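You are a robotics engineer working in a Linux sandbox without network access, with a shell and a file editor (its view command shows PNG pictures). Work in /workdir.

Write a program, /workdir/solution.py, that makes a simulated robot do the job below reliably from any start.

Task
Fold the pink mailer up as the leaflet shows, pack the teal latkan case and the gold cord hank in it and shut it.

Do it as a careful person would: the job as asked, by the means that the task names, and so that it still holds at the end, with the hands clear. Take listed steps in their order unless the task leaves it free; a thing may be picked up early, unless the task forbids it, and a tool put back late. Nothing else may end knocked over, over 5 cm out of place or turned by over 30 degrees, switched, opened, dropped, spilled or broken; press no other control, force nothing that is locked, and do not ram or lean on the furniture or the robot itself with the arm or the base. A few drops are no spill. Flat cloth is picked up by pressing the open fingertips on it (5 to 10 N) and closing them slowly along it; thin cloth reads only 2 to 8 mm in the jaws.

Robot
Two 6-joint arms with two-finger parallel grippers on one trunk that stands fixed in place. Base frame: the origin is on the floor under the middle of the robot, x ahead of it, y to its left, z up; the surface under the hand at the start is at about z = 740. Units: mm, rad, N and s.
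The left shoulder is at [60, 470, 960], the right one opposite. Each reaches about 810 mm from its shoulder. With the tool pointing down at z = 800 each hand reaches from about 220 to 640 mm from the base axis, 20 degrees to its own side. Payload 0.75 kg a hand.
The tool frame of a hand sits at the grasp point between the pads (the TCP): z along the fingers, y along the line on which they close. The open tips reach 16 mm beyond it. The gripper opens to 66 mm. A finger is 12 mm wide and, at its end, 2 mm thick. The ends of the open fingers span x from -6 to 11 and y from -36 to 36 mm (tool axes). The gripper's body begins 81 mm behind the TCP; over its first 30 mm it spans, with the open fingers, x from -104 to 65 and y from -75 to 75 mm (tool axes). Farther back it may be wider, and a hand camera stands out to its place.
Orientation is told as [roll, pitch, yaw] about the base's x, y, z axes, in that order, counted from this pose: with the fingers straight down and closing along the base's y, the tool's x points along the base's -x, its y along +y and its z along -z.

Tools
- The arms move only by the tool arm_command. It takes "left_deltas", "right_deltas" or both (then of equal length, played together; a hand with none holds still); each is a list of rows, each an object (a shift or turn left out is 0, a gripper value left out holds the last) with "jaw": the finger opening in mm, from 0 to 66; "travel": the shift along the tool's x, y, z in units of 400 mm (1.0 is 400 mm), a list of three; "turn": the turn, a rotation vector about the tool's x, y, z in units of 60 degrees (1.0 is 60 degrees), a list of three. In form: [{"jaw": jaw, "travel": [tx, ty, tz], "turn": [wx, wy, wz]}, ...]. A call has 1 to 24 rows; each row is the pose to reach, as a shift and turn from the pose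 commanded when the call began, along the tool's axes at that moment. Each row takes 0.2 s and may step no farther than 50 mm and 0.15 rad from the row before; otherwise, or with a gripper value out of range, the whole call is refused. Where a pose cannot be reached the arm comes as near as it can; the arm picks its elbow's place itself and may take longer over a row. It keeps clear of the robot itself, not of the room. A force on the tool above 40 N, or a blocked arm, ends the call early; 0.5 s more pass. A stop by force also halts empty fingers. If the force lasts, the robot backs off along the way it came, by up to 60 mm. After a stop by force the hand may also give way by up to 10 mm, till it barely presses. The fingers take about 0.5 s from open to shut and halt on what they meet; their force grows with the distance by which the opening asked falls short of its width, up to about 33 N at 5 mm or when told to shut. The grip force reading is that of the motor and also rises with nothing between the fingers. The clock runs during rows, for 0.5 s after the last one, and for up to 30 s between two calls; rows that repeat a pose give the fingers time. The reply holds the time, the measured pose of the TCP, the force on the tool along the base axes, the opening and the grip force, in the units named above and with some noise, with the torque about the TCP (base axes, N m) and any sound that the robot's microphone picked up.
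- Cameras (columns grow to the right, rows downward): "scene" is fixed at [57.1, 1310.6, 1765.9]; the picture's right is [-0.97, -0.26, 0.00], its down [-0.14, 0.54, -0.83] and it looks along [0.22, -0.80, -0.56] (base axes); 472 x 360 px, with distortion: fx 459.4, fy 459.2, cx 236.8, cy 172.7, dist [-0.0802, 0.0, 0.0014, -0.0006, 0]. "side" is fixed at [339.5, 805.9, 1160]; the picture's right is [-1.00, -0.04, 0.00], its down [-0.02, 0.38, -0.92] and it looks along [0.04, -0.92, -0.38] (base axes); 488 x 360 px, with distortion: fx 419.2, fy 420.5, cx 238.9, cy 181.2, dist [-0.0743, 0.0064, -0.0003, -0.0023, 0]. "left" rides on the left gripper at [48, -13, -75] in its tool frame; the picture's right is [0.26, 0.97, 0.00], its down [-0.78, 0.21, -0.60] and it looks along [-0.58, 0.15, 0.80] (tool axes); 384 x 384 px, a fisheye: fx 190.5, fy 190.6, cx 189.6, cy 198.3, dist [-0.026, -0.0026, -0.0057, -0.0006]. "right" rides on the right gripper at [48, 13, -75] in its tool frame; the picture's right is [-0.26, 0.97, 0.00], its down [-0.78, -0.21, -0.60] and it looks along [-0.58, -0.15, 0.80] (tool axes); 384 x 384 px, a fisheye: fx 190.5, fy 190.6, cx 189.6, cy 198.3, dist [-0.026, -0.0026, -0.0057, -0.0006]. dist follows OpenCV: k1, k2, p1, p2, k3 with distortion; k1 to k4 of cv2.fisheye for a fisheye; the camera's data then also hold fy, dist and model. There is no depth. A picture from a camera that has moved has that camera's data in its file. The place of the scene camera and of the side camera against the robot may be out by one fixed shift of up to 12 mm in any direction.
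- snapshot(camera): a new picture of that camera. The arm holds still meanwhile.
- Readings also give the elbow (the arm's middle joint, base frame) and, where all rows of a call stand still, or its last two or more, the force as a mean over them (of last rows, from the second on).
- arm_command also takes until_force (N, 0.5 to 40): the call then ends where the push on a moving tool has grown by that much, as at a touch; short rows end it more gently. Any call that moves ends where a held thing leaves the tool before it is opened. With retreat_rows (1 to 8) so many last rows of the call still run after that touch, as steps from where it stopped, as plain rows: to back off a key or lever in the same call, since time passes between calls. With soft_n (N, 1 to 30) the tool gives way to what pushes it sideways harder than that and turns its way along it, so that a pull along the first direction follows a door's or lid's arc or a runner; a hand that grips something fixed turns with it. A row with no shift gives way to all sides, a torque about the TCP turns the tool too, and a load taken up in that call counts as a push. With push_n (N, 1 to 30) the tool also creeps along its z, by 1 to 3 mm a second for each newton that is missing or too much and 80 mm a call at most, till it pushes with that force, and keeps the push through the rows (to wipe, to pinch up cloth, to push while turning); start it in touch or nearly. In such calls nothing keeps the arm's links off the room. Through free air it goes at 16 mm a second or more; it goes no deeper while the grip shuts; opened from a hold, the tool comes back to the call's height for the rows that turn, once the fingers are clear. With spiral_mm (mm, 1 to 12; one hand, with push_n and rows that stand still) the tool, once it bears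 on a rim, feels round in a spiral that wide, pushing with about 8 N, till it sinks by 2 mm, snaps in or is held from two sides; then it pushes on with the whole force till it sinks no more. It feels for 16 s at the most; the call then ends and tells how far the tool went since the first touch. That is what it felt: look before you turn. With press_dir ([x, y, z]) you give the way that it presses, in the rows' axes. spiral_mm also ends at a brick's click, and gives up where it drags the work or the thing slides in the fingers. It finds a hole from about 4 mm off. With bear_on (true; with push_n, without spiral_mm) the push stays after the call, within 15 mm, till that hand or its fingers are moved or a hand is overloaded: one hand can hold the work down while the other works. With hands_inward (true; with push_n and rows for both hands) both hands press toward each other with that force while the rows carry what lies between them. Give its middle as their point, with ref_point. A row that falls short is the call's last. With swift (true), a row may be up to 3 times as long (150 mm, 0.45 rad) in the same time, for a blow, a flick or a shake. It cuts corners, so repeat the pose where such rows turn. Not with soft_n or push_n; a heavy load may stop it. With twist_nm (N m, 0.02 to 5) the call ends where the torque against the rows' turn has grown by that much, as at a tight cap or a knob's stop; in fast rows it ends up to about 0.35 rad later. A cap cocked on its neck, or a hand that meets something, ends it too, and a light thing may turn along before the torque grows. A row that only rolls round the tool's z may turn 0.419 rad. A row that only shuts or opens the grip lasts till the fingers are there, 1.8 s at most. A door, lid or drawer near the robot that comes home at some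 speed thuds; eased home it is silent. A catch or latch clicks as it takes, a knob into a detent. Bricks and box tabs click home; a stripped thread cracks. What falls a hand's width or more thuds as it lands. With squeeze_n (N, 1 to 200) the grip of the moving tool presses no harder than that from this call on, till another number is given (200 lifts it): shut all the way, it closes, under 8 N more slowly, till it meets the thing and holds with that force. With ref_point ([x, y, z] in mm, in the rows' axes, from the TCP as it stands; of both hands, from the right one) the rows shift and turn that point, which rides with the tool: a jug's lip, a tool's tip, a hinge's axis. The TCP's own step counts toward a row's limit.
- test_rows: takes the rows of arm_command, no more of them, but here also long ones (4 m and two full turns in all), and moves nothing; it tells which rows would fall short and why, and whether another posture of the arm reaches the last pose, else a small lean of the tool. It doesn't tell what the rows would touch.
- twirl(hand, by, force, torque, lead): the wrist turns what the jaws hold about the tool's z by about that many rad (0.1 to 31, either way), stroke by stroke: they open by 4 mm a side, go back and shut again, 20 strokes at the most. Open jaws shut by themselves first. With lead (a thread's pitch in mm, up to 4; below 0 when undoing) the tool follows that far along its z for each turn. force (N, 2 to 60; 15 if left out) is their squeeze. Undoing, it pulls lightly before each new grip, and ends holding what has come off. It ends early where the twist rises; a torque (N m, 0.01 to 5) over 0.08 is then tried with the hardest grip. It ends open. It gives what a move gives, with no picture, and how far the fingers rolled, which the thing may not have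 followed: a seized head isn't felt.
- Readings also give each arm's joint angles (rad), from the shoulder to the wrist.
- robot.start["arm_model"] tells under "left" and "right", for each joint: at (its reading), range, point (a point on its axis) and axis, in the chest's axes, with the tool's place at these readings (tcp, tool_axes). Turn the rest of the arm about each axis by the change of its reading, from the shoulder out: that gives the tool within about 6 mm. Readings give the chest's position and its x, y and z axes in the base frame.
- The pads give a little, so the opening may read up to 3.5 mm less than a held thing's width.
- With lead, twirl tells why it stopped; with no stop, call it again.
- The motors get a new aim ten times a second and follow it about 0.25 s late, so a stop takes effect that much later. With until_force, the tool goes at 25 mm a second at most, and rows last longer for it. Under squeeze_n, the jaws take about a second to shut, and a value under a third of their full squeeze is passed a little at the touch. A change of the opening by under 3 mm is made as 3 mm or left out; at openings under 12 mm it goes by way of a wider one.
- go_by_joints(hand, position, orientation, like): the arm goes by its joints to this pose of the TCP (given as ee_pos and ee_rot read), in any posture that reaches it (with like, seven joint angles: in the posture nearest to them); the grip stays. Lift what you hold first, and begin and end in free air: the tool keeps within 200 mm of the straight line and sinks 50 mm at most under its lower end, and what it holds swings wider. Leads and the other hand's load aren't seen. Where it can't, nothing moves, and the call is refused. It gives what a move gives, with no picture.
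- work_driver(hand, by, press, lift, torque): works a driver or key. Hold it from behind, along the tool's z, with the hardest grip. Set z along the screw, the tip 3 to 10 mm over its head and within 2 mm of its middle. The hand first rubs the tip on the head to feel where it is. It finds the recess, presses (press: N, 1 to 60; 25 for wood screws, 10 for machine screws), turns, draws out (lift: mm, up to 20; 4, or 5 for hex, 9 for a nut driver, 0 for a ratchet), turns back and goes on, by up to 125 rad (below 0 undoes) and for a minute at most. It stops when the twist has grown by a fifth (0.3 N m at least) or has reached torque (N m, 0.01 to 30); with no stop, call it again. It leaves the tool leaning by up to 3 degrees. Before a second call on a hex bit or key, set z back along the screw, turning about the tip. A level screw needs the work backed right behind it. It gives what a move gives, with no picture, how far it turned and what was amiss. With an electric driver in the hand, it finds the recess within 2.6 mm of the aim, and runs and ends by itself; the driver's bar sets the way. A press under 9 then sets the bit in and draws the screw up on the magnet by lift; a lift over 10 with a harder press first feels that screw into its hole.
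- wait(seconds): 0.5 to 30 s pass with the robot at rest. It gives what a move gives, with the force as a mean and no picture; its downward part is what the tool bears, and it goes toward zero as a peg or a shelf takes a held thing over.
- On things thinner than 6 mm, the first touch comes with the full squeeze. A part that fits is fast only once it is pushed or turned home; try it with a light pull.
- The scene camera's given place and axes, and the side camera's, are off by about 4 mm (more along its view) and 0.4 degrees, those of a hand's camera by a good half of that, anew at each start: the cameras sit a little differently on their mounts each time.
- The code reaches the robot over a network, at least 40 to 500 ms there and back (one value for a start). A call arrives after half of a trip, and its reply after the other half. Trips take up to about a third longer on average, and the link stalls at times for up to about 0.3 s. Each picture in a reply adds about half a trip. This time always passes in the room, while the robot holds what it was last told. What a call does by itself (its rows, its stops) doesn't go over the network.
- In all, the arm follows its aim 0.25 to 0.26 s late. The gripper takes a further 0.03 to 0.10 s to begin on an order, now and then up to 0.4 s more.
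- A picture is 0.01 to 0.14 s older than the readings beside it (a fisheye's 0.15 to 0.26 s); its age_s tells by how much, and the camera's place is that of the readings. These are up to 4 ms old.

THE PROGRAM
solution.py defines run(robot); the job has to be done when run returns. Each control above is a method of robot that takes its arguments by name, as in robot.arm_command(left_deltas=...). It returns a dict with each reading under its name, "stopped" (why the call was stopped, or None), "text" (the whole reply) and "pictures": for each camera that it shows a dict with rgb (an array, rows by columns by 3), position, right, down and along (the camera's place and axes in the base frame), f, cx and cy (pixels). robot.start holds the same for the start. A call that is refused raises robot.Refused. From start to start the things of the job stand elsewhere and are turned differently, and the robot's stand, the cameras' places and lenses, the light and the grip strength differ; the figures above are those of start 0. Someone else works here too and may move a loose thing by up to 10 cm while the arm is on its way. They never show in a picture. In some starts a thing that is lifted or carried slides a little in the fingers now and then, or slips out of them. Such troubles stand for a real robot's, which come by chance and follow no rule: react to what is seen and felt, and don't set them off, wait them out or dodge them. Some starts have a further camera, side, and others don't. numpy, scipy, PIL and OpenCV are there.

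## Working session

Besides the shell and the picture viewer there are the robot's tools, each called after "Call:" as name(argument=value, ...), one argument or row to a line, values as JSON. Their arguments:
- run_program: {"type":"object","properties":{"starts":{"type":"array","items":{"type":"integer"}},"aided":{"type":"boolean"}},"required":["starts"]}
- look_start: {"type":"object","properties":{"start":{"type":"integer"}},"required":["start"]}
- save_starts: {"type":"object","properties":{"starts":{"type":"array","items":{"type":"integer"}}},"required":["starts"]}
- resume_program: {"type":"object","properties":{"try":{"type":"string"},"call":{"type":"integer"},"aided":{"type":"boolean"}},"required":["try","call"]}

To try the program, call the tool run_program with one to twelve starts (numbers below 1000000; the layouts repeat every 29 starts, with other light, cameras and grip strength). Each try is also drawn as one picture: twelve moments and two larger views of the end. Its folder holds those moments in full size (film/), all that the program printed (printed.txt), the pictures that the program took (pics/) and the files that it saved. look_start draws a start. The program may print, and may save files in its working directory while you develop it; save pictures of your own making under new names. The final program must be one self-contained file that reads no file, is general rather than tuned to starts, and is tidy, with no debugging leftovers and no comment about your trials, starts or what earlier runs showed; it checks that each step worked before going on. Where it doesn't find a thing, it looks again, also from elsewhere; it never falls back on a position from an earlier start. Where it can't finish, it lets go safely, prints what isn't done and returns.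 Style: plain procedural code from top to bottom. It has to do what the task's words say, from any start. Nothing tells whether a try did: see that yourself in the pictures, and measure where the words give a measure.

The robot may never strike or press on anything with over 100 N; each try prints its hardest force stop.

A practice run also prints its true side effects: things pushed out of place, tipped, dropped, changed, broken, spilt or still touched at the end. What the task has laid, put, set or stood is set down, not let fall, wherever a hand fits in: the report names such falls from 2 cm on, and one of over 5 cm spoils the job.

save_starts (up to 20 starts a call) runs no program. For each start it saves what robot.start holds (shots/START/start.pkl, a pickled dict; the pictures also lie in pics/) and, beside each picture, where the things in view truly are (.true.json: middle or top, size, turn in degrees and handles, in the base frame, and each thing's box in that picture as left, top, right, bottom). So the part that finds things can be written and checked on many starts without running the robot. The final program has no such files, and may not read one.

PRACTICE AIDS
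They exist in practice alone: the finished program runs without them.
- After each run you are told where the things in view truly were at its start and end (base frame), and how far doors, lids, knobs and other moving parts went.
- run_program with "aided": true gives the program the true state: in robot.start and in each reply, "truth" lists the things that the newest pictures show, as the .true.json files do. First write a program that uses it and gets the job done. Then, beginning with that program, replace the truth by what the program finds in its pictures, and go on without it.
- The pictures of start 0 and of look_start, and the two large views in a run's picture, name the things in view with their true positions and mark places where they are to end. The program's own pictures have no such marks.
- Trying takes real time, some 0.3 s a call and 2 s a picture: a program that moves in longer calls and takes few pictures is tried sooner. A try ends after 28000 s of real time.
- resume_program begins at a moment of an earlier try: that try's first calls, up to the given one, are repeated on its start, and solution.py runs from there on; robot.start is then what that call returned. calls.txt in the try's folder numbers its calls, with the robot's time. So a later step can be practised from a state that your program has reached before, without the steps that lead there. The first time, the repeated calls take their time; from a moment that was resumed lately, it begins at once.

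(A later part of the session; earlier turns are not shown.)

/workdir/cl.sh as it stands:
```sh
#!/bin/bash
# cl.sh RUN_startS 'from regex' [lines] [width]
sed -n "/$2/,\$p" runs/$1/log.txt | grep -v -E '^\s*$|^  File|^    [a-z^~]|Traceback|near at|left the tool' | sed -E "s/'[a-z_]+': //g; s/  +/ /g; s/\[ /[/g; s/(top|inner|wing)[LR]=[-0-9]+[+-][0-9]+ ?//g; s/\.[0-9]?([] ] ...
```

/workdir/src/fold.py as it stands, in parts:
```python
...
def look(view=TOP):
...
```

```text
truly, parts that move: pink mailer right back ear turns from 90 (shut) to 0 (open) degrees: 0 at the start, 0 to 172 on the way, 89.5 at the end; pink mailer right lid wing turns from 90 (shut) to 0 (open) degrees: 0 at the start, 0 to 157.9 on the way, 94.4 at the end; pink mailer back wall turns from 90 (shut) to 0 (open) degrees: -0 at the start, -0 to 91.2 on the way, 91.2 at the end; pink mailer right outer wall turns from 90 (shut) to 0 (open) degrees: -0 at the start, -0 to 90.4 on the way, 89.6 at the end; pink mailer lid turns from 90 (shut) to 0 (open) degrees: -0 at the start, -5 to 91.3 on the way, 90.9 at the end; pink mailer right wall top turns from 90 (shut) to 0 (open) degrees: -0 at the start, -1.3 to 138.8 on the way, 89.2 at the end; pink mailer right inner wall turns from 90 (shut) to 0 (open) degrees: 0 at the start, -17.7 to 110.1 on the way, 90.1 at the end; pink mailer tuck flap turns from 90 (shut) to 0 (open) degrees: -0 at the start, -1 to 132.5 on the way, 88.7 at the end
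DONE 520 2 1337

start 10: the program ran to its end; ended at 1141 s after 529 calls; force stops 0; side effects: none; picture: runs/097_start10/film.png
truly, at the start (base frame, mm): pink mailer middle [270.0, -23.0, 741.0], turned -92.0 degrees; teal latkan case middle [337.0, 325.0, 749.0], turned 169.0 degrees; pink mailer inside top [274.0, -23.0, 743.0], turned -92.0 degrees; gold cord hank middle [378.0, -316.0, 748.0], turned 30.0 degrees; pink mailer right back ear middle [352.0, -141.0, 741.0], turned to 0.0 degrees (shut 90.0, open 0.0); pink mailer right outer wall middle [265.0, -148.0, 741.0], turned to -0.0 degrees (shut 90.0, open 0.0); pink mailer right wall top middle [263.0, -182.0, 741.0], turned to 0.0 degrees (shut 90.0, open 0.0); pink mailer right inner wall middle [262.0, -217.0, 741.0], turned to 0.0 degrees (shut 90.0, open 0.0); pink mailer back wall middle [358.0, -26.0, 741.0], turned to -0.0 degrees (shut 90.0, open 0.0); pink mailer left inner wall middle [277.0, 171.0, 741.0], turned to 0.0 degrees (shut 90.0, open 0.0); pink mailer left wall top middle [276.0, 137.0, 741.0], turned to 0.0 degrees (shut 90.0, open 0.0); pink mailer right lid wing middle [440.0, -135.0, 741.0], turned to 0.0 degrees (shut 90.0, open 0.0); pink mailer left back ear middle [361.0, 89.0, 741.0], turned to 0.0 degrees (shut 90.0, open 0.0); pink mailer left outer wall middle [275.0, 102.0, 741.0], turned to -0.0 degrees (shut 90.0, open 0.0); pink mailer right front ear middle [179.0, -134.0, 741.0], turned to -0.0 degrees (shut 90.0, open 0.0); pink mailer lid middle [444.0, -30.0, 741.0], turned to -0.0 degrees (shut 90.0, open 0.0)
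truly, at the end (base frame, mm): pink mailer middle [375.0, 0.0, 741.0], turned -92.0 degrees; teal latkan case middle [403.0, 3.0, 752.0], turned 179.0 degrees; gold cord hank middle [399.0, -3.0, 769.0], turned 179.0 degrees; pink mailer left wall top middle [378.0, 90.0, 805.0], turned to 89.8 degrees (shut 90.0, open 0.0); pink mailer right wall top middle [371.0, -90.0, 805.0], turned to 77.2 degrees (shut 90.0, open 0.0); pink mailer left lid wing middle [379.0, 83.0, 779.0], turned to 89.1 degrees (shut 90.0, open 0.0); pink mailer left outer wall middle [378.0, 94.0, 773.0], turned to 89.6 degrees (shut 90.0, open 0.0); pink mailer left inner wall middle [378.0, 87.0, 774.0], turned to 89.5 degrees (shut 90.0, open 0.0); pink mailer right lid wing middle [372.0, -81.0, 779.0], turned to 91.7 degrees (shut 90.0, open 0.0); pink mailer right outer wall middle [371.0, -93.0, 773.0], turned to 89.7 degrees (shut 90.0, open 0.0); pink mailer left front ear middle [346.0, 92.0, 772.0], turned to 89.5 degrees (shut 90.0, open 0.0); pink mailer right inner wall middle [371.0, -86.0, 775.0], turned to 102.0 degrees (shut 90.0, open 0.0); pink mailer left back ear middle [409.0, 89.0, 771.0], turned to 89.5 degrees (shut 90.0, open 0.0); pink mailer right front ear middle [339.0, -88.0, 772.0], turned to 89.5 degrees (shut 90.0, open 0.0); pink mailer lid middle [375.0, 0.0, 802.0], turned to 91.0 degrees (shut 90.0, open 0.0); pink mailer tuck flap middle [321.0, 3.0, 772.0], turned to 88.7 degrees (shut 90.0, open 0.0)
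truly, parts that move: pink mailer right back ear turns from 90 (shut) to 0 (open) degrees: 0 at the start, 0 to 172 on the way, 89.5 at the end; pink mailer right outer wall turns from 90 (shut) to 0 (open) degrees: -0 at the start, -2.5 to 90.4 on the way, 89.7 at the end; pink mailer right wall top turns from 90 (shut) to 0 (open) degrees: 0 at the start, -0.8 to 113 on the way, 77.2 at the end; pink mailer right inner wall turns from 90 (shut) to 0 (open) degrees: 0 at the start, 0 to 113.5 on the way, 102 at the end; pink mailer back wall turns from 90 (shut) to 0 (open) degrees: -0 at the start, -0 to 91.2 on the way, 91.2 at the end; pink mailer left inner wall turns from 90 (shut) to 0 (open) degrees: 0 at the start, -2.4 to 108.2 on the way, 89.5 at the end; pink mailer left wall top turns from 90 (shut) to 0 (open) degrees: 0 at the start, -1 to 115.6 on the way, 89.8 at the end; pink mailer right lid wing turns from 90 (shut) to 0 (open) degrees: 0 at the start, -0.5 to 153.5 on the way, 91.7 at the end
DONE 529 2 1339

start 14: the program ran to its end; ended at 1149 s after 510 calls; force stops 0; side effects: none; picture: runs/097_start14/film.png
truly, at the start (base frame, mm): pink mailer middle [302.0, -70.0, 741.0], turned -96.0 degrees; teal latkan case middle [307.0, 358.0, 749.0], turned 13.0 degrees; pink mailer inside top [306.0, -70.0, 743.0], turned -96.0 degrees; gold cord hank middle [397.0, -319.0, 748.0], turned -29.0 degrees; pink mailer right back ear middle [376.0, -193.0, 741.0], turned to 0.0 degrees (shut 90.0, open 0.0); pink mailer right lid wing middle [465.0, -193.0, 741.0], turned to 0.0 degrees (shut 90.0, open 0.0); pink mailer right outer wall middle [289.0, -194.0, 741.0], turned to -0.0 degrees (shut 90.0, open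 0.0); pink mailer back wall middle [390.0, -79.0, 741.0], turned to -0.0 degrees (shut 90.0, open 0.0); pink mailer right wall top middle [285.0, -228.0, 741.0], turned to 0.0 degrees (shut 90.0, open 0.0); pink mailer lid middle [476.0, -88.0, 741.0], turned to -0.0 degrees (shut 90.0, open 0.0); pink mailer right inner wall middle [282.0, -263.0, 741.0], turned to 0.0 degrees (shut 90.0, open 0.0); pink mailer right front ear middle [204.0, -175.0, 741.0], turned to -0.0 degrees (shut 90.0, open 0.0); pink mailer tuck flap middle [558.0, -97.0, 741.0], turned to -0.0 degrees (shut 90.0, open 0.0); pink mailer front wall middle [215.0, -60.0, 741.0], turned to 0.0 degrees (shut 90.0, open 0.0); pink mailer left back ear middle [401.0, 36.0, 741.0], turned to 0.0 degrees (shut 90.0, open 0.0); pink mailer left lid wing middle [487.0, 16.0, 741.0], turned to 0.0 degrees (shut 90.0, open 0.0)
truly, at the end (base frame, mm): pink mailer middle [354.0, 11.0, 741.0], turned -88.0 degrees; teal latkan case middle [379.0, 9.0, 752.0], turned 2.0 degrees; pink mailer inside top [358.0, 11.0, 743.0], turned -88.0 degrees; gold cord hank middle [379.0, 14.0, 769.0], turned 1.0 degrees; pink mailer left wall top middle [351.0, 101.0, 805.0], turned to 87.9 degrees (shut 90.0, open 0.0); pink mailer right wall top middle [356.0, -79.0, 805.0], turned to 86.3 degrees (shut 90.0, open 0.0); pink mailer left lid wing middle [352.0, 93.0, 779.0], turned to 89.3 degrees (shut 90.0, open 0.0); pink mailer left outer wall middle [351.0, 104.0, 773.0], turned to 89.6 degrees (shut 90.0, open 0.0); pink mailer left inner wall middle [351.0, 98.0, 774.0], turned to 92.3 degrees (shut 90.0, open 0.0); pink mailer left back ear middle [382.0, 102.0, 771.0], turned to 89.5 degrees (shut 90.0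, open 0.0); pink mailer right outer wall middle [356.0, -83.0, 773.0], turned to 89.6 degrees (shut 90.0, open 0.0); pink mailer right lid wing middle [357.0, -71.0, 779.0], turned to 91.2 degrees (shut 90.0, open 0.0); pink mailer left front ear middle [319.0, 100.0, 772.0], turned to 89.5 degrees (shut 90.0, open 0.0); pink mailer right inner wall middle [356.0, -76.0, 774.0], turned to 93.1 degrees (shut 90.0, open 0.0); pink mailer right front ear middle [324.0, -80.0, 772.0], turned to 89.5 degrees (shut 90.0, open 0.0); pink mailer right back ear middle [387.0, -78.0, 771.0], turned to 89.5 degrees (shut 90.0, open 0.0)
truly, parts that move: pink mailer right back ear turns from 90 (shut) to 0 (open) degrees: 0 at the start, 0 to 172 on the way, 89.5 at the end; pink mailer right lid wing turns from 90 (shut) to 0 (open) degrees: 0 at the start, 0 to 152.8 on the way, 91.2 at the end; pink mailer right outer wall turns from 90 (shut) to 0 (open) degrees: -0 at the start, -0.2 to 90.4 on the way, 89.6 at the end; pink mailer back wall turns from 90 (shut) to 0 (open) degrees: -0 at the start, -0 to 91.2 on the way, 91.2 at the end; pink mailer right wall top turns from 90 (shut) to 0 (open) degrees: 0 at the start, 0 to 112.7 on the way, 86.3 at the end; pink mailer lid turns from 90 (shut) to 0 (open) degrees: -0 at the start, -4.9 to 91.2 on the way, 91.2 at the end; pink mailer right inner wall turns from 90 (shut) to 0 (open) degrees: 0 at the start, 0 to 111.2 on the way, 93.1 at the end; pink mailer right front ear turns from 90 (shut) to 0 (open) degrees: -0 at the start, -32.2 to 147.9 on the way, 89.5 at the end
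DONE 510 2 1302

start 15: the program ran to its end; ended at 1133 s after 505 calls; force stops 0; side effects: none; picture: runs/097_start15/film.png
truly, at the start (base frame, mm): pink mailer middle [320.0, 80.0, 741.0], turned -56.0 degrees; teal latkan case middle [457.0, 372.0, 749.0], turned 115.0 degrees; pink mailer inside top [324.0, 82.0, 743.0], turned -56.0 degrees; gold cord hank middle [367.0, -217.0, 748.0], turned -139.0 degrees; pink mailer right front ear middle [314.0, -64.0, 741.0], turned to -0.0 degrees (shut 90.0, open 0.0); pink mailer right outer wall middle [391.0, -23.0, 741.0], turned to -0.0 degrees (shut 90.0, open 0.0); pink mailer right wall top middle [411.0, -52.0, 741.0], turned to 0.0 degrees (shut 90.0, open 0.0); pink mailer right inner wall middle [430.0, -81.0, 741.0], turned to 0.0 degrees (shut 90.0, open 0.0); pink mailer left lid wing middle [405.0, 265.0, 741.0], turned to 0.0 degrees (shut 90.0, open 0.0); pink mailer left back ear middle [327.0, 223.0, 741.0], turned to 0.0 degrees (shut 90.0, open 0.0); pink mailer front wall middle [248.0, 30.0, 741.0], turned to 0.0 degrees (shut 90.0, open 0.0); pink mailer right back ear middle [457.0, 34.0, 741.0], turned to 0.0 degrees (shut 90.0, open 0.0); pink mailer lid middle [464.0, 178.0, 741.0], turned to -0.0 degrees (shut 90.0, open 0.0); pink mailer back wall middle [393.0, 129.0, 741.0], turned to -0.0 degrees (shut 90.0, open 0.0); pink mailer left outer wall middle [250.0, 183.0, 741.0], turned to -0.0 degrees (shut 90.0, open 0.0); pink mailer left wall top middle [230.0, 212.0, 741.0], turned to -0.0 degrees (shut 90.0, open 0.0)
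truly, at the end (base frame, mm): pink mailer middle [362.0, 6.0, 741.0], turned -89.0 degrees; teal latkan case middle [386.0, 6.0, 752.0], turned 2.0 degrees; pink mailer inside top [366.0, 6.0, 743.0], turned -89.0 degrees; gold cord hank middle [387.0, 7.0, 769.0], turned 0.0 degrees; pink mailer left wall top middle [361.0, 96.0, 804.0], turned to 91.5 degrees (shut 90.0, open 0.0); pink mailer right wall top middle [363.0, -85.0, 805.0], turned to 88.9 degrees (shut 90.0, open 0.0); pink mailer left lid wing middle [362.0, 88.0, 779.0], turned to 90.0 degrees (shut 90.0, open 0.0); pink mailer left outer wall middle [361.0, 99.0, 773.0], turned to 89.6 degrees (shut 90.0, open 0.0); pink mailer left inner wall middle [361.0, 93.0, 773.0], turned to 88.7 degrees (shut 90.0, open 0.0); pink mailer right outer wall middle [363.0, -88.0, 773.0], turned to 89.6 degrees (shut 90.0, open 0.0); pink mailer right lid wing middle [364.0, -75.0, 779.0], turned to 93.2 degrees (shut 90.0, open 0.0); pink mailer left back ear middle [392.0, 96.0, 771.0], turned to 89.5 degrees (shut 90.0, open 0.0); pink mailer left front ear middle [329.0, 95.0, 772.0], turned to 89.5 degrees (shut 90.0, open 0.0); pink mailer right inner wall middle [363.0, -81.0, 774.0], turned to 90.4 degrees (shut 90.0, open 0.0); pink mailer right front ear middle [331.0, -85.0, 772.0], turned to 89.5 degrees (shut 90.0, open 0.0); pink mailer right back ear middle [394.0, -84.0, 771.0], turned to 89.5 degrees (shut 90.0, open 0.0)
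truly, parts that move: pink mailer right front ear turns from 90 (shut) to 0 (open) degrees: -0 at the start, -30 to 147.5 on the way, 89.5 at the end; pink mailer right outer wall turns from 90 (shut) to 0 (open) degrees: -0 at the start, -0 to 90.4 on the way, 89.6 at the end; pink mailer right wall top turns from 90 (shut) to 0 (open) degrees: 0 at the start, -0.8 to 127 on the way, 88.9 at the end; pink mailer right inner wall turns from 90 (shut) to 0 (open) degrees: 0 at the start, -10.3 to 107.1 on the way, 90.4 at the end; pink mailer left lid wing turns from 90 (shut) to 0 (open) degrees: 0 at the start, -0.7 to 154.4 on the way, 90 at the end; pink mailer left back ear turns from 90 (shut) to 0 (open) degrees: 0 at the start, 0 to 172 on the way, 89.5 at the end; pink mailer front wall turns from 90 (shut) to 0 (open) degrees: 0 at the start, 0 to 147.5 on the way, 89.2 at the end; pink mailer right back ear turns from 90 (shut) to 0 (open) degrees: 0 at the start, 0 to 172 on the way, 89.5 at the end
DONE 505 2 1304

start 16: the program ran to its end; ended at 1046 s after 505 calls; force stops 0; side effects: none; picture: runs/097_start16/film.png
truly, at the start (base frame, mm): pink mailer middle [287.0, -75.0, 741.0], turned -99.0 degrees; teal latkan case middle [354.0, 254.0, 749.0], turned -2.0 degrees; pink mailer inside top [291.0, -76.0, 743.0], turned -99.0 degrees; gold cord hank middle [412.0, -373.0, 748.0], turned -107.0 degrees; pink mailer left wall top middle [311.0, 83.0, 741.0], turned to 0.0 degrees (shut 90.0, open 0.0); pink mailer left outer wall middle [306.0, 48.0, 741.0], turned to -0.0 degrees (shut 90.0, open 0.0); pink mailer left inner wall middle [316.0, 117.0, 741.0], turned to 0.0 degrees (shut 90.0, open 0.0); pink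 mailer left back ear middle [390.0, 25.0, 741.0], turned to 0.0 degrees (shut 90.0, open 0.0); pink mailer right lid wing middle [444.0, -206.0, 741.0], turned to 0.0 degrees (shut 90.0, open 0.0); pink mailer left front ear middle [219.0, 51.0, 741.0], turned to -0.0 degrees (shut 90.0, open 0.0); pink mailer right back ear middle [356.0, -202.0, 741.0], turned to 0.0 degrees (shut 90.0, open 0.0); pink mailer left lid wing middle [476.0, 3.0, 741.0], turned to 0.0 degrees (shut 90.0, open 0.0); pink mailer back wall middle [374.0, -89.0, 741.0], turned to -0.0 degrees (shut 90.0, open 0.0); pink mailer right inner wall middle [258.0, -267.0, 741.0], turned to 0.0 degrees (shut 90.0, open 0.0); pink mailer right wall top middle [263.0, -233.0, 741.0], turned to 0.0 degrees (shut 90.0, open 0.0); pink mailer front wall middle [201.0, -62.0, 741.0], turned to 0.0 degrees (shut 90.0, open 0.0)
truly, at the end (base frame, mm): pink mailer middle [324.0, 183.0, 742.0], turned -46.0 degrees; teal latkan case middle [308.0, 194.0, 752.0], turned 70.0 degrees; pink mailer inside top [327.0, 186.0, 743.0], turned -46.0 degrees; gold cord hank middle [369.0, 178.0, 769.0], turned 43.0 degrees; pink mailer tuck flap middle [329.0, 188.0, 903.0], turned to 96.6 degrees (shut 90.0, open 0.0); pink mailer lid middle [357.0, 214.0, 858.0], turned to 12.1 degrees (shut 90.0, open 0.0); pink mailer right lid wing middle [396.0, 140.0, 854.0], turned to 92.7 degrees (shut 90.0, open 0.0); pink mailer left lid wing middle [284.0, 257.0, 854.0], turned to 91.4 degrees (shut 90.0, open 0.0); pink mailer right wall top middle [387.0, 118.0, 804.0], turned to 94.8 degrees (shut 90.0, open 0.0); pink mailer back wall middle [365.0, 222.0, 773.0], turned to 90.0 degrees (shut 90.0, open 0.0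); pink mailer right back ear middle [409.0, 140.0, 772.0], turned to 89.5 degrees (shut 90.0, open 0.0); pink mailer right inner wall middle [384.0, 121.0, 773.0], turned to 84.7 degrees (shut 90.0, open 0.0); pink mailer right outer wall middle [389.0, 116.0, 773.0], turned to 89.6 degrees (shut 90.0, open 0.0); pink mailer left wall top middle [262.0, 248.0, 804.0], turned to 94.8 degrees (shut 90.0, open 0.0); pink mailer right front ear middle [364.0, 96.0, 772.0], turned to 89.5 degrees (shut 90.0, open 0.0); pink mailer front wall middle [283.0, 144.0, 773.0], turned to 89.4 degrees (shut 90.0, open 0.0)
truly, parts that move: pink mailer left wall top turns from 90 (shut) to 0 (open) degrees: 0 at the start, -1.2 to 131.7 on the way, 94.8 at the end; pink mailer left outer wall turns from 90 (shut) to 0 (open) degrees: -0 at the start, -0 to 90.4 on the way, 89.6 at the end; pink mailer left inner wall turns from 90 (shut) to 0 (open) degrees: 0 at the start, -16 to 109.4 on the way, 85.2 at the end; pink mailer left back ear turns from 90 (shut) to 0 (open) degrees: 0 at the start, 0 to 172 on the way, 89.5 at the end; pink mailer right lid wing turns from 90 (shut) to 0 (open) degrees: 0 at the start, -0.6 to 155.9 on the way, 92.7 at the end; pink mailer left front ear turns from 90 (shut) to 0 (open) degrees: -0 at the start, -14.1 to 148.3 on the way, 89.5 at the end; pink mailer right back ear turns from 90 (shut) to 0 (open) degrees: 0 at the start, 0 to 172 on the way, 89.5 at the end; pink mailer left lid wing turns from 90 (shut) to 0 (open) degrees: 0 at the start, -1.3 to 154.6 on the way, 91.4 at the end
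FAILED 505 UFuncTypeError(<ufunc 'add'>, 'same_kind', dtype('float64'), dtype('int64'), 2) ['part3', 'closing', 'achieve', 'look'] 1269

start 17: the program ran to its end; ended at 1071 s after 498 calls; force stops 0; side effects: none; picture: runs/097_start17/film.png
truly, at the start (base frame, mm): pink mailer middle [335.0, -53.0, 741.0], turned -71.0 degrees; teal latkan case middle [448.0, 294.0, 749.0], turned 180.0 degrees; pink mailer inside top [339.0, -52.0, 743.0], turned -71.0 degrees; gold cord hank middle [319.0, -356.0, 748.0], turned 108.0 degrees; pink mailer right wall top middle [386.0, -205.0, 741.0], turned to 0.0 degrees (shut 90.0, open 0.0); pink mailer right inner wall middle [397.0, -237.0, 741.0], turned to 0.0 degrees (shut 90.0, open 0.0); pink mailer right outer wall middle [375.0, -172.0, 741.0], turned to -0.0 degrees (shut 90.0, open 0.0); pink mailer right front ear middle [290.0, -190.0, 741.0], turned to -0.0 degrees (shut 90.0, open 0.0); pink mailer right back ear middle [454.0, -135.0, 741.0], turned to 0.0 degrees (shut 90.0, open 0.0); pink mailer left wall top middle [284.0, 98.0, 741.0], turned to 0.0 degrees (shut 90.0, open 0.0); pink mailer left back ear middle [381.0, 83.0, 741.0], turned to 0.0 degrees (shut 90.0, open 0.0); pink mailer left inner wall middle [273.0, 131.0, 741.0], turned to 0.0 degrees (shut 90.0, open 0.0); pink mailer left outer wall middle [295.0, 65.0, 741.0], turned to -0.0 degrees (shut 90.0, open 0.0); pink mailer front wall middle [252.0, -81.0, 741.0], turned to 0.0 degrees (shut 90.0, open 0.0); pink mailer left lid wing middle [467.0, 102.0, 741.0], turned to 0.0 degrees (shut 90.0, open 0.0); pink mailer left front ear middle [216.0, 28.0, 741.0], turned to -0.0 degrees (shut 90.0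, open 0.0)
truly, at the end (base frame, mm): pink mailer middle [364.0, 4.0, 741.0], turned -91.0 degrees; teal latkan case middle [393.0, 5.0, 752.0], turned -180.0 degrees; pink mailer inside top [368.0, 3.0, 743.0], turned -91.0 degrees; gold cord hank middle [390.0, 2.0, 769.0], turned 179.0 degrees; pink mailer left wall top middle [366.0, 94.0, 805.0], turned to 87.5 degrees (shut 90.0, open 0.0); pink mailer right wall top middle [363.0, -87.0, 804.0], turned to 92.8 degrees (shut 90.0, open 0.0); pink mailer left lid wing middle [367.0, 86.0, 779.0], turned to 88.3 degrees (shut 90.0, open 0.0); pink mailer right outer wall middle [363.0, -90.0, 773.0], turned to 89.6 degrees (shut 90.0, open 0.0); pink mailer right lid wing middle [364.0, -77.0, 779.0], turned to 93.1 degrees (shut 90.0, open 0.0); pink mailer left outer wall middle [366.0, 97.0, 773.0], turned to 89.6 degrees (shut 90.0, open 0.0); pink mailer left inner wall middle [366.0, 90.0, 774.0], turned to 92.5 degrees (shut 90.0, open 0.0); pink mailer right inner wall middle [363.0, -83.0, 773.0], turned to 86.6 degrees (shut 90.0, open 0.0); pink mailer left front ear middle [334.0, 94.0, 772.0], turned to 89.5 degrees (shut 90.0, open 0.0); pink mailer right front ear middle [331.0, -86.0, 772.0], turned to 89.5 degrees (shut 90.0, open 0.0); pink mailer right back ear middle [394.0, -87.0, 771.0], turned to 89.5 degrees (shut 90.0, open 0.0); pink mailer left back ear middle [397.0, 93.0, 771.0], turned to 89.5 degrees (shut 90.0, open 0.0)
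truly, parts that move: pink mailer right wall top turns from 90 (shut) to 0 (open) degrees: 0 at the start, -1.3 to 126.9 on the way, 92.8 at the end; pink mailer right inner wall turns from 90 (shut) to 0 (open) degrees: 0 at the start, -8.7 to 108.7 on the way, 86.6 at the end; pink mailer right outer wall turns from 90 (shut) to 0 (open) degrees: -0 at the start, -0 to 90.4 on the way, 89.6 at the end; pink mailer right front ear turns from 90 (shut) to 0 (open) degrees: -0 at the start, -25.9 to 147.6 on the way, 89.5 at the end; pink mailer right back ear turns from 90 (shut) to 0 (open) degrees: 0 at the start, 0 to 172 on the way, 89.5 at the end; pink mailer left wall top turns from 90 (shut) to 0 (open) degrees: 0 at the start, -0.4 to 115.6 on the way, 87.5 at the end; pink mailer left back ear turns from 90 (shut) to 0 (open) degrees: 0 at the start, 0 to 172 on the way, 89.5 at the end; pink mailer left inner wall turns from 90 (shut) to 0 (open) degrees: 0 at the start, 0 to 110.5 on the way, 92.5 at the end
DONE 498 2 1238

start 18: the program ran to its end; ended at 1244 s after 485 calls; force stops 0; side effects: none; picture: runs/097_start18/film.png
truly, at the start (base frame, mm): pink mailer middle [314.0, 49.0, 741.0], turned -91.0 degrees; teal latkan case middle [396.0, 345.0, 749.0], turned 25.0 degrees; pink mailer inside top [318.0, 49.0, 743.0], turned -91.0 degrees; gold cord hank middle [410.0, -287.0, 748.0], turned -156.0 degrees; pink mailer left back ear middle [404.0, 162.0, 741.0], turned to 0.0 degrees (shut 90.0, open 0.0); pink mailer left outer wall middle [317.0, 174.0, 741.0], turned to -0.0 degrees (shut 90.0, open 0.0); pink mailer left wall top middle [318.0, 209.0, 741.0], turned to 0.0 degrees (shut 90.0, open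 0.0); pink mailer left inner wall middle [319.0, 243.0, 741.0], turned to 0.0 degrees (shut 90.0, open 0.0); pink mailer left lid wing middle [492.0, 150.0, 741.0], turned to 0.0 degrees (shut 90.0, open 0.0); pink mailer back wall middle [402.0, 47.0, 741.0], turned to -0.0 degrees (shut 90.0, open 0.0); pink mailer left front ear middle [231.0, 166.0, 741.0], turned to -0.0 degrees (shut 90.0, open 0.0); pink mailer lid middle [489.0, 45.0, 741.0], turned to -0.0 degrees (shut 90.0, open 0.0); pink mailer right outer wall middle [311.0, -76.0, 741.0], turned to -0.0 degrees (shut 90.0, open 0.0); pink mailer right wall top middle [310.0, -111.0, 741.0], turned to 0.0 degrees (shut 90.0, open 0.0); pink mailer right front ear middle [225.0, -64.0, 741.0], turned to -0.0 degrees (shut 90.0, open 0.0); pink mailer right inner wall middle [309.0, -145.0, 741.0], turned to 0.0 degrees (shut 90.0, open 0.0)
truly, at the end (base frame, mm): pink mailer middle [373.0, -5.0, 741.0], turned -93.0 degrees; teal latkan case middle [399.0, -4.0, 752.0], turned -3.0 degrees; pink mailer inside top [377.0, -5.0, 743.0], turned -93.0 degrees; gold cord hank middle [399.0, -3.0, 769.0], turned -5.0 degrees; pink mailer right wall top middle [369.0, -95.0, 805.0], turned to 84.5 degrees (shut 90.0, open 0.0); pink mailer left wall top middle [377.0, 85.0, 804.0], turned to 92.4 degrees (shut 90.0, open 0.0); pink mailer right outer wall middle [369.0, -99.0, 773.0], turned to 89.6 degrees (shut 90.0, open 0.0); pink mailer right lid wing middle [370.0, -86.0, 779.0], turned to 94.1 degrees (shut 90.0, open 0.0); pink mailer left lid wing middle [377.0, 77.0, 779.0], turned to 88.5 degrees (shut 90.0, open 0.0); pink mailer right inner wall middle [369.0, -92.0, 774.0], turned to 94.8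 degrees (shut 90.0, open 0.0); pink mailer left outer wall middle [377.0, 88.0, 773.0], turned to 89.6 degrees (shut 90.0, open 0.0); pink mailer left inner wall middle [377.0, 81.0, 773.0], turned to 87.6 degrees (shut 90.0, open 0.0); pink mailer right front ear middle [337.0, -94.0, 772.0], turned to 89.5 degrees (shut 90.0, open 0.0); pink mailer right back ear middle [400.0, -97.0, 771.0], turned to 89.5 degrees (shut 90.0, open 0.0); pink mailer left front ear middle [345.0, 86.0, 772.0], turned to 89.5 degrees (shut 90.0, open 0.0); pink mailer left back ear middle [408.0, 83.0, 771.0], turned to 89.5 degrees (shut 90.0, open 0.0)
truly, parts that move: pink mailer left back ear turns from 90 (shut) to 0 (open) degrees: 0 at the start, 0 to 172 on the way, 89.5 at the end; pink mailer left outer wall turns from 90 (shut) to 0 (open) degrees: -0 at the start, -0 to 90.4 on the way, 89.6 at the end; pink mailer left wall top turns from 90 (shut) to 0 (open) degrees: 0 at the start, -0.8 to 127.1 on the way, 92.4 at the end; pink mailer left inner wall turns from 90 (shut) to 0 (open) degrees: 0 at the start, -9 to 110 on the way, 87.6 at the end; pink mailer left lid wing turns from 90 (shut) to 0 (open) degrees: 0 at the start, -1.5 to 155.3 on the way, 88.5 at the end; pink mailer back wall turns from 90 (shut) to 0 (open) degrees: -0 at the start, -0 to 91.2 on the way, 91.2 at the end; pink mailer left front ear turns from 90 (shut) to 0 (open) degrees: -0 at the start, -9.9 to 147.5 on the way, 89.5 at the end; pink mailer lid turns from 90 (shut) to 0 (open) degrees: -0 at the start, -5.3 to 91.2 on the way, 91 at the end
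DONE 485 2 1382

start 19: the program ran to its end; ended at 1299 s after 501 calls; force stops 0; side effects: none; picture: runs/097_start19/film.png
truly, at the start (base frame, mm): pink mailer middle [371.0, 12.0, 741.0], turned -60.0 degrees; teal latkan case middle [480.0, 314.0, 749.0], turned 97.0 degrees; pink mailer inside top [374.0, 14.0, 743.0], turned -60.0 degrees; gold cord hank middle [398.0, -280.0, 748.0], turned -14.0 degrees; pink mailer right front ear middle [353.0, -131.0, 741.0], turned to -0.0 degrees (shut 90.0, open 0.0); pink mailer front wall middle [295.0, -31.0, 741.0], turned to 0.0 degrees (shut 90.0, open 0.0); pink mailer right outer wall middle [433.0, -96.0, 741.0], turned to -0.0 degrees (shut 90.0, open 0.0); pink mailer right wall top middle [450.0, -126.0, 741.0], turned to 0.0 degrees (shut 90.0, open 0.0); pink mailer left lid wing middle [470.0, 191.0, 741.0], turned to 0.0 degrees (shut 90.0, open 0.0); pink mailer left back ear middle [389.0, 155.0, 741.0], turned to 0.0 degrees (shut 90.0, open 0.0); pink mailer right inner wall middle [467.0, -156.0, 741.0], turned to 0.0 degrees (shut 90.0, open 0.0); pink mailer right back ear middle [503.0, -44.0, 741.0], turned to 0.0 degrees (shut 90.0, open 0.0); pink mailer left inner wall middle [274.0, 181.0, 741.0], turned to 0.0 degrees (shut 90.0, open 0.0); pink mailer left wall top middle [291.0, 151.0, 741.0], turned to -0.0 degrees (shut 90.0, open 0.0); pink mailer left outer wall middle [308.0, 121.0, 741.0], turned to -0.0 degrees (shut 90.0, open 0.0); pink mailer back wall middle [447.0, 56.0, 741.0], turned to -0.0 degrees (shut 90.0, open 0.0)
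truly, at the end (base frame, mm): pink mailer middle [365.0, -2.0, 741.0], turned -93.0 degrees; teal latkan case middle [390.0, 1.0, 752.0], turned -3.0 degrees; pink mailer inside top [369.0, -2.0, 743.0], turned -93.0 degrees; gold cord hank middle [392.0, -6.0, 769.0], turned -3.0 degrees; pink mailer left wall top middle [370.0, 88.0, 805.0], turned to 88.4 degrees (shut 90.0, open 0.0); pink mailer right wall top middle [361.0, -92.0, 805.0], turned to 84.4 degrees (shut 90.0, open 0.0); pink mailer left lid wing middle [370.0, 81.0, 779.0], turned to 88.4 degrees (shut 90.0, open 0.0); pink mailer left outer wall middle [370.0, 91.0, 773.0], turned to 89.6 degrees (shut 90.0, open 0.0); pink mailer right outer wall middle [361.0, -95.0, 773.0], turned to 89.6 degrees (shut 90.0, open 0.0); pink mailer right lid wing middle [363.0, -83.0, 779.0], turned to 92.8 degrees (shut 90.0, open 0.0); pink mailer left inner wall middle [369.0, 85.0, 774.0], turned to 91.6 degrees (shut 90.0, open 0.0); pink mailer right inner wall middle [362.0, -88.0, 774.0], turned to 94.9 degrees (shut 90.0, open 0.0); pink mailer left front ear middle [338.0, 89.0, 772.0], turned to 89.5 degrees (shut 90.0, open 0.0); pink mailer right front ear middle [330.0, -91.0, 772.0], turned to 89.5 degrees (shut 90.0, open 0.0); pink mailer left back ear middle [400.0, 87.0, 771.0], turned to 89.5 degrees (shut 90.0, open 0.0); pink mailer right back ear middle [392.0, -93.0, 771.0], turned to 89.5 degrees (shut 90.0, open 0.0)
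truly, parts that move: pink mailer right front ear turns from 90 (shut) to 0 (open) degrees: -0 at the start, -27.9 to 146.6 on the way, 89.5 at the end; pink mailer front wall turns from 90 (shut) to 0 (open) degrees: 0 at the start, 0 to 146.8 on the way, 89.2 at the end; pink mailer right outer wall turns from 90 (shut) to 0 (open) degrees: -0 at the start, -0 to 90.4 on the way, 89.6 at the end; pink mailer right wall top turns from 90 (shut) to 0 (open) degrees: 0 at the start, -0.7 to 126.2 on the way, 84.4 at the end; pink mailer left lid wing turns from 90 (shut) to 0 (open) degrees: 0 at the start, -1.2 to 158.5 on the way, 88.4 at the end; pink mailer left back ear turns from 90 (shut) to 0 (open) degrees: 0 at the start, 0 to 172 on the way, 89.5 at the end; pink mailer right inner wall turns from 90 (shut) to 0 (open) degrees: 0 at the start, -11.1 to 110.3 on the way, 94.9 at the end; pink mailer right back ear turns from 90 (shut) to 0 (open) degrees: 0 at the start, 0 to 172 on the way, 89.5 at the end
DONE 501 2 1425
```

```bash
cd /workdir
python3 sm.py 097 | cut -c1-900
```

```text
097_start3 b91 | m |RETRY1 | | d | d bearL6 bearL17 bearL87 | bearR16 bearR84 | d back46 | d front10 | <<STOPPED stopped in row 3 (right hand): the force on the tool passed it>> <<TROUBLE the front wall is not up stopped in row 3 (right hand): the force on the tool passed its limit at 40 N (the readings are f>> front7 |RETRY1 d {front=136} front136(-53) |RETRY2 d {front=155} front155(-60) | fearL94(+6) | d fearR85 | | | d innerL15 | innerR16 fit0.62 | fit0.65 {topL=124,topR=132} topL74(+11) topR74 | d outerL41 | back90 back88 t s CC outerL90 back88 | outerR77(-40) t t s CC outerR90 | | |  wingL95 |  wingR91 | lid0 tuck56 | ERR[6.6, -0.8, 0.6] lid3 tuck126 {lid=31,topR=91,tuck=134}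 lid34 tuck133 {front=90,lid=68} {lid=92,tuck=88} lid92(-8) tuck88 <<DONE 682 2 1610>>
097_start4 b94 | | m |RETRY1 | d | d bearL16 bearL86 | bearR15 bearR85 | d back46 | d front11 | <<STOPPED stopped in row 7 (right hand): the force on the tool passed it>> <<TROUBLE the front wall is not up stopped in row 7 (right hand): the force on the tool passed its limit at 40 N (the readings are f>> front9 |RETRY1 d {front=148} front148(-44) fit0.68 | fearL86 fit0.68 | fearR89 | | | d innerL16 | innerR18 | d fit0.65 {topL=134,topR=126} topR69 topL79 | outerL41 | back89 t t t t t s CC back90 outerL90 | outerR82(-41) t t t s CC outerR90 | ERR[6.7, -0.1, 0.0] | |  wingL92 | ERR[-0.0, 6.4, -0.4]  wingR95 | lid0 tuck55 | lid2 tuck123 {lid=34,tuck=131} lid34 tuck131 {front=91,lid=67,tuck=132} {front=89,lid=91,tuck=88} lid91(-9) tuck88(+6) <<DONE 520 2 1337>>
097_start9 b97 | m |RETRY1 | | d | d bearL15 bearL84 | bearR18 bearR86 | d back44 | d front10 | {front=135} front135(-53) |RETRY1 d {front=152} front152(-49) | d fearL88 | fearR87 | | | d innerL16 | innerR18 | fit0.58 fit0.59 {topL=127,topR=130} topR74 topL72 | outerL41 | back91 back90 t t t t s CC back90 outerL90 | outerR76(-34) t t t s CC outerR90 | | |  wingL94 |  wingR94 | lid0 tuck55 | lid4 tuck120 {lid=37,topR=86,tuck=133} lid36 tuck134(-7) {front=90,lid=68} {lid=91,tuck=88} lid91(-8) tuck88(+6) <<DONE 513 2 1371>>
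097_start10 b96 | m |RETRY1 | m |RETRY1 | d | bearL16 bearL85 | bearR16 bearR86 | d back46 | d front8 | {front=133} front133(-51) |RETRY1 d {front=150} front150(-46) | d fearL88 | fearR87 | | | d innerL17 | innerR18 | fit0.57 fit0.58 {topL=116,topR=113} topR67(+19) topL68(+17) | d outerL41 | back90 fit0.65 back88 t s CC back88 outerL90 | outerR77(-38) t s s CC outerR90 | | |  wingL95 |  wingR92 | lid1 tuck55 | lid3 tuck125 {lid=36,tuck=134} lid36 tuck134 {front=90,lid=68} {lid=91,tuck=88} lid91(-8) tuck88 <<DONE 529 2 1339>>
097_start14 b98 | | | d | bearL17 bearL86 | bearR18 bearR85 | d back46 | d front11 | {front=136} front136(-53) |RETRY1 d {front=148} front148(-44) | fearL88 | fearR88 | | m |RETRY1 | d innerL19 | innerR18 | fit0.5 fit0.51 {topR=113} topR66(+20) topL70 | outerL41 | back90 t t s CC back90 outerL90 | outerR81(-40) t t s CC outerR90 | | |  wingL91 |  wingR91 | lid0 tuck55 | lid2 tuck115 {lid=37,tuck=129} lid37 tuck130 {front=90,lid=68} {lid=91,tuck=88} lid91(-8) tuck88(+6) <<DONE 510 2 1302>>
097_start15 b73 | | m |RETRY1 | d d | bearL17 bearL85 | bearR17 bearR85 | d back46 | d front12 | {front=148} front148(-58) | fearL88 | fearR88 | | | d innerL16 | innerR18 | {topL=139,topR=127} topR75 topL79 | outerL42 | back90 back90 back90 t t t s CC back88 outerL90 | outerR76(-38) t t t s CC outerR90 | | |  wingL92 |  wingR93 | lid1 tuck55 | lid3 tuck117 {lid=37,topR=89,tuck=127} lid37 tuck127 {front=90,lid=68,tuck=125} {lid=91,tuck=88} lid91(-8) tuck88(+6) <<DONE 505 2 1304>>
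097_start16 b96 | m |RETRY1 | | d | bearL16 bearL85 | bearR17 bearR83 | d back46 | d front11 | {front=142} front142(-55) | d fearL88 | fearR88 | | | d innerL17 | innerR17 | {topL=132} topL78(-7) topR78(-7) | outerL39 | back90 back87 t t s CC outerL90 back87 | outerR77(-38) t t t s CC outerR90 | | |  wingL92 |  wingR93 | lid1 tuck55 | lid3 tuck123 {lid=12,topL=95,topR=95,tuck=148} lid13 tuck151(-79) fit0.41 ERR[18.5, 0.5, -2.6] lid13 tuck151 {lid=30,tuck=168} {lid=10,tuck=140} lid12(+84) tuck97(-13) fit0.06 ERR[22.8, -166.8, -46.5] lid12(+74) tuck97(-103) fit0.2 ERR[17.5, -52.2, -77.9] lid12(+80) tuck97(-28) fit0.07 ERR[-24.7, -170.0, -69.9] lid12(+72) tuck97(+26) fit0.27 ERR[66.8, -68.8, -1.1] <<FAILED 505 UFuncTypeError(<ufunc 'add'>, 'same_kind', dtype('float64'), dtype('int64'), 2) ['part3', 'closing', 'achieve', 'look']>>
097_start17 b94 | m |RETRY1 | | d | bearL17 bearL84 | bearR17 bearR83 | d back46 | d front13 | {front=146} front146(-57) | d fearL87 | fearR88 | | | d innerL19 fit0.65 | innerR18 fit0.62 | fit0.56 fit0.56 {topL=116,topR=124} topR69 topL68(+17) | outerL44 | back89 fit0.65 back87 t t s CC outerL90 back87 | outerR79(-39) t t s CC outerR90 | | |  wingL93 |  wingR93 | lid1 tuck55 | lid5 tuck125 {lid=36,topR=93,tuck=130} lid36 tuck131 {front=90,lid=67} {front=89,lid=91,tuck=88} lid91(-9) tuck88(+6) <<DONE 498 2 1238>>
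097_start18 b96 | | m |RETRY1 | d | bearL17 bearL86 | bearR15 bearR84 | d back46 | d front11 | {front=140} front140(-54) | d fearL87 | fearR88 | | | d innerL18 | innerR17 fit0.67 | {topL=127,topR=123} topL75 topR71(+12) | outerL41 | back90 back89 t t s CC outerL90 back89 | outerR80(-36) t t s CC outerR90 | ERR[6.1, 0.9, 0.3] | |  wingL93 |  wingR94 | lid2 tuck56 | lid3 tuck120 {lid=36,tuck=129} lid36 tuck130 {front=90,lid=67,tuck=131} {front=89,lid=91,tuck=88} lid91(-7) tuck88 <<DONE 485 2 1382>>
097_start19 b92 | | m |RETRY1 | d d | bearL16 bearL86 | bearR16 bearR87 | d back45 | d front1 |RETRY1 front13 | {front=147} front147(-57) | d fearL88 | fearR88 | | | d innerL19 | innerR18 | {topL=128} topR72 topL71 | outerL40 | back89 fit0.66 t t s CC outerL90 back89 | outerR78(-40) t s CC outerR90 | ERR[5.8, -1.3, 0.1] | |  wingL95 |  wingR93 | lid1 tuck56 | lid4 tuck124 {lid=38,tuck=130} lid37 tuck130 {front=90,lid=68,tuck=129} {lid=91,tuck=88} lid91(-7) tuck88 <<DONE 501 2 1425>>
```

```bash
cd /workdir && ./cl.sh 097_start3 'STAGE the lid' 24 210; echo; ./cl.sh 097_start16 'STAGE the lid' 16 230; echo;  ./cl.sh 097_start15 'STAGE the lid' 16 230
```

```text
STAGE the lid is not shut 0
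#647 rim: l tip[-27 87 54 ] e[3 -2 -0] F[-1 3 1] j8 box(360,12,-4.0) z743 tilt2 innerR=90 lid=0 topR=90 tuck=65 
#648 shifted: l tip[-32 89 54] e[-1 -0 0] F[-3 4 2] j8 box(374,4,-2.0) z744 tilt2 tuck=63 
 see#653 fit 0.86 [6 -0 0] back=89+5 tuck=55-4
#655 rim: r tip[-29 -89 54] e[1 0 0] F[4 2 18] j8 box(375,3,-2.0) innerR=91 lid=-1 tuck=55 
#657 swept: l tip[19 37 170] e[0 2 -4] F[-5 6 3] j61 box(374,3,-2.0) innerR=90 lid=2 tuck=101 
#658 vee: l tip[56 37 155] e[-1 2 3 ] F[1 -0 4] j35 r tip[-29 -90 54] e[1 -0 0] F[4 2 18] j8 box(374,3,-2.0) lid=3 tuck=126 
 see#661 fit 0.90 [2 -1 0] lid*=3-3 tuck*=126-0
#662 lid: l tip[5 37 134 ] e[2 2 -0] F[7 -6 3] j33 r tip[-24 -87 54] e[0 0 0] F[2 1 18] j8 box(371,4,0.0) lid=31 topR=91 tuck=134 
#664 rim: r tip[-35 -90 65] e[0 0 -0] F[2 0 24] j0 box(366,3,-2.0) innerR=89 lid=34 tuck=133 
 see#667 fit 0.88 [0 -2 0] lid*=34-2 tuck*=133-2
r 82.51875442950971 a0 37.169898012901506
#668 lid: l tip[-21 36 95] e[-0 1 1] F[-0 1 8] j32 r tip[-25 -90 65 ] e[0 -0 -1 ] F[2 2 18] j0 box(365,3,-1.0) front=90 innerR=88 lid=68 
#669 opened: l tip[-18 37 88] e[2 2 -3 ] F[-0 4 1] j60 box(365,3,-1.0) front=89 lid=73 tuck=102 
#670 press: l tip[-27 38 63] e[-1 2 -2] F[-2 5 21] j59 r tip[-25 -91 64] e[0 -0 -1] F[1 2 19] j0 box(365,3,-1.0) lid=92 tuck=88 
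 see#681 fit 0.99 [0 -0 0 ] lid*=92-8 tuck*=88+5
#682 end: box(364,3,-2.0) 
DONE 682 2 1610

STAGE the lid is not shut 0
#454 rim: l tip[-27 89 54] e[3 -0 0] F[-1 1 1] j8 box(364,8,-7.0) z742 tilt1 innerR=91 lid=0 topR=89 tuck=58 
#455 shifted: l tip[-32 87 56] e[-1 -2 2] F[-2 4 3] j8 box(372,1,-1.0) z743 tilt2 tuck=55 
 see#460 fit 1.00 [0 0 0] 
#462 rim: r tip[-30 -89 52] e[1 0 -1] F[4 5 20] j8 box(372,1,-1.0) z742 tilt1 lid=-1 tuck=54 
#464 swept: l tip[20 38 173] e[0 3 -2] F[-5 7 3] j61 box(371,1,0.0) back=90 innerR=90 lid=3 topR=90 tuck=97 wingL=90 
#465 vee: l tip[58 37 154] e[0 2 2] F[-1 0 4] j34 r tip[-30 -90 52] e[0 -0 -1] F[3 3 17] j8 box(371,0,-1.0) back=89 tuck=124 
 see#468 fit 0.77 [2 -0 0] lid*=3-3 tuck*=123-1
#469 lid: l tip[19 42 150 ] e[15 6 14] F[11 -0 10] j35 r tip[-36 -86 52] e[-4 1 -1] F[-5 -2 25] j9 box(360,5,5.0) z745 tilt3 back=91 innerR=86 lid=12 topL=95 topR=95 tuck=148 wingL=99 
#472 rim: r tip[-36 -91 66] e[-0 0 0] F[2 1 22] j0 box(333,-1,-1.0) innerL=85 lid=13 tuck=151 wingL=100 
 see#475 fit 0.41 [18 0 -2] lid*=13+3 tuck*=151-79
 see#475 fit 0.70 [2 -0 -0] back=91+4 lid*=13-5 tuck*=151+1
r 80.70016827553145 a0 11.531392212493694
#476 lid: l tip[13 36 140] e[26 0 54] F[7 -2 15] j36 r tip[0 -89 64] e[-2 0 -1] F[2 5 17] j0 box(322,1,4.0) innerR=85 lid=30 tuck=168 wingL=106 [476: left hand out of reach, approached as far as the arm can: row 14 (row 14: the ar
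#477 opened: l tip[-1 40 113] e[28 4 35] F[-3 3 0] j60 box(261,12,-1.0) z752 tilt11 back=90 lid=6 tuck=114 wingL=92 
#478 press: l tip[-31 51 76 ] e[3 15 23] F[4 -3 2] j60 r tip[-5 -100 45] e[-8 -9 -19] F[-0 -1 1] j0 box(249,18,0.0) lid=10 tuck=140 

STAGE the lid is not shut 0
#478 rim: r tip[-29 -87 56] e[1 2 2] F[3 4 20] j8 box(372,3,-1.0) innerR=93 lid=1 topR=88 tuck=55 
#480 swept: l tip[19 37 173] e[0 1 -2] F[-5 6 3 ] j62 box(371,2,-1.0) back=90 innerR=92 lid=4 tuck=94 
#481 vee: l tip[58 35 157] e[0 0 5] F[0 0 4] j34 r tip[-29 -89 55] e[1 0 1] F[3 3 19] j8 box(371,2,-1.0) lid=3 tuck=117 
 see#484 fit 1.03 [0 -1 0 ] lid*=3-4 tuck*=117-2 
#485 lid: l tip[4 37 130] e[0 2 -4] F[3 -5 0] j35 r tip[-30 -87 55] e[1 1 1] F[3 3 18] j8 box(370,2,-1.0) lid=37 topR=89 tuck=127 
#487 rim: r tip[-36 -91 64] e[-0 0 -1] F[3 1 18] j0 box(369,3,0.0) innerR=90 
 see#490 fit 1.00 [0 -1 -0] lid*=37-2 tuck*=127-1 
r 83.92406635479196 a0 39.00831575797295
#491 lid: l tip[-23 36 96] e[-2 1 0] F[-0 0 6] j34 r tip[-33 -92 64] e[-0 -0 -1] F[3 3 17] j0 box(368,3,0.0) front=90 lid=68 tuck=125 
#492 opened: l tip[-20 35 92] e[2 0 0] F[-1 3 1] j60 box(365,4,1.0) front=89 lid=70 tuck=104 
#493 press: l tip[-27 37 63] e[-0 2 -2] F[-0 2 15] j60 r tip[-41 -101 47] e[-7 -8 -17] F[-0 -1 1] j0 box(362,6,1.0) lid=91 tuck=88 
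 see#504 fit 0.99 [0 -1 -0 ] lid*=91-8 tuck*=88+6 
#505 end: box(362,6,1.0) 
DONE 505 2 1304
```

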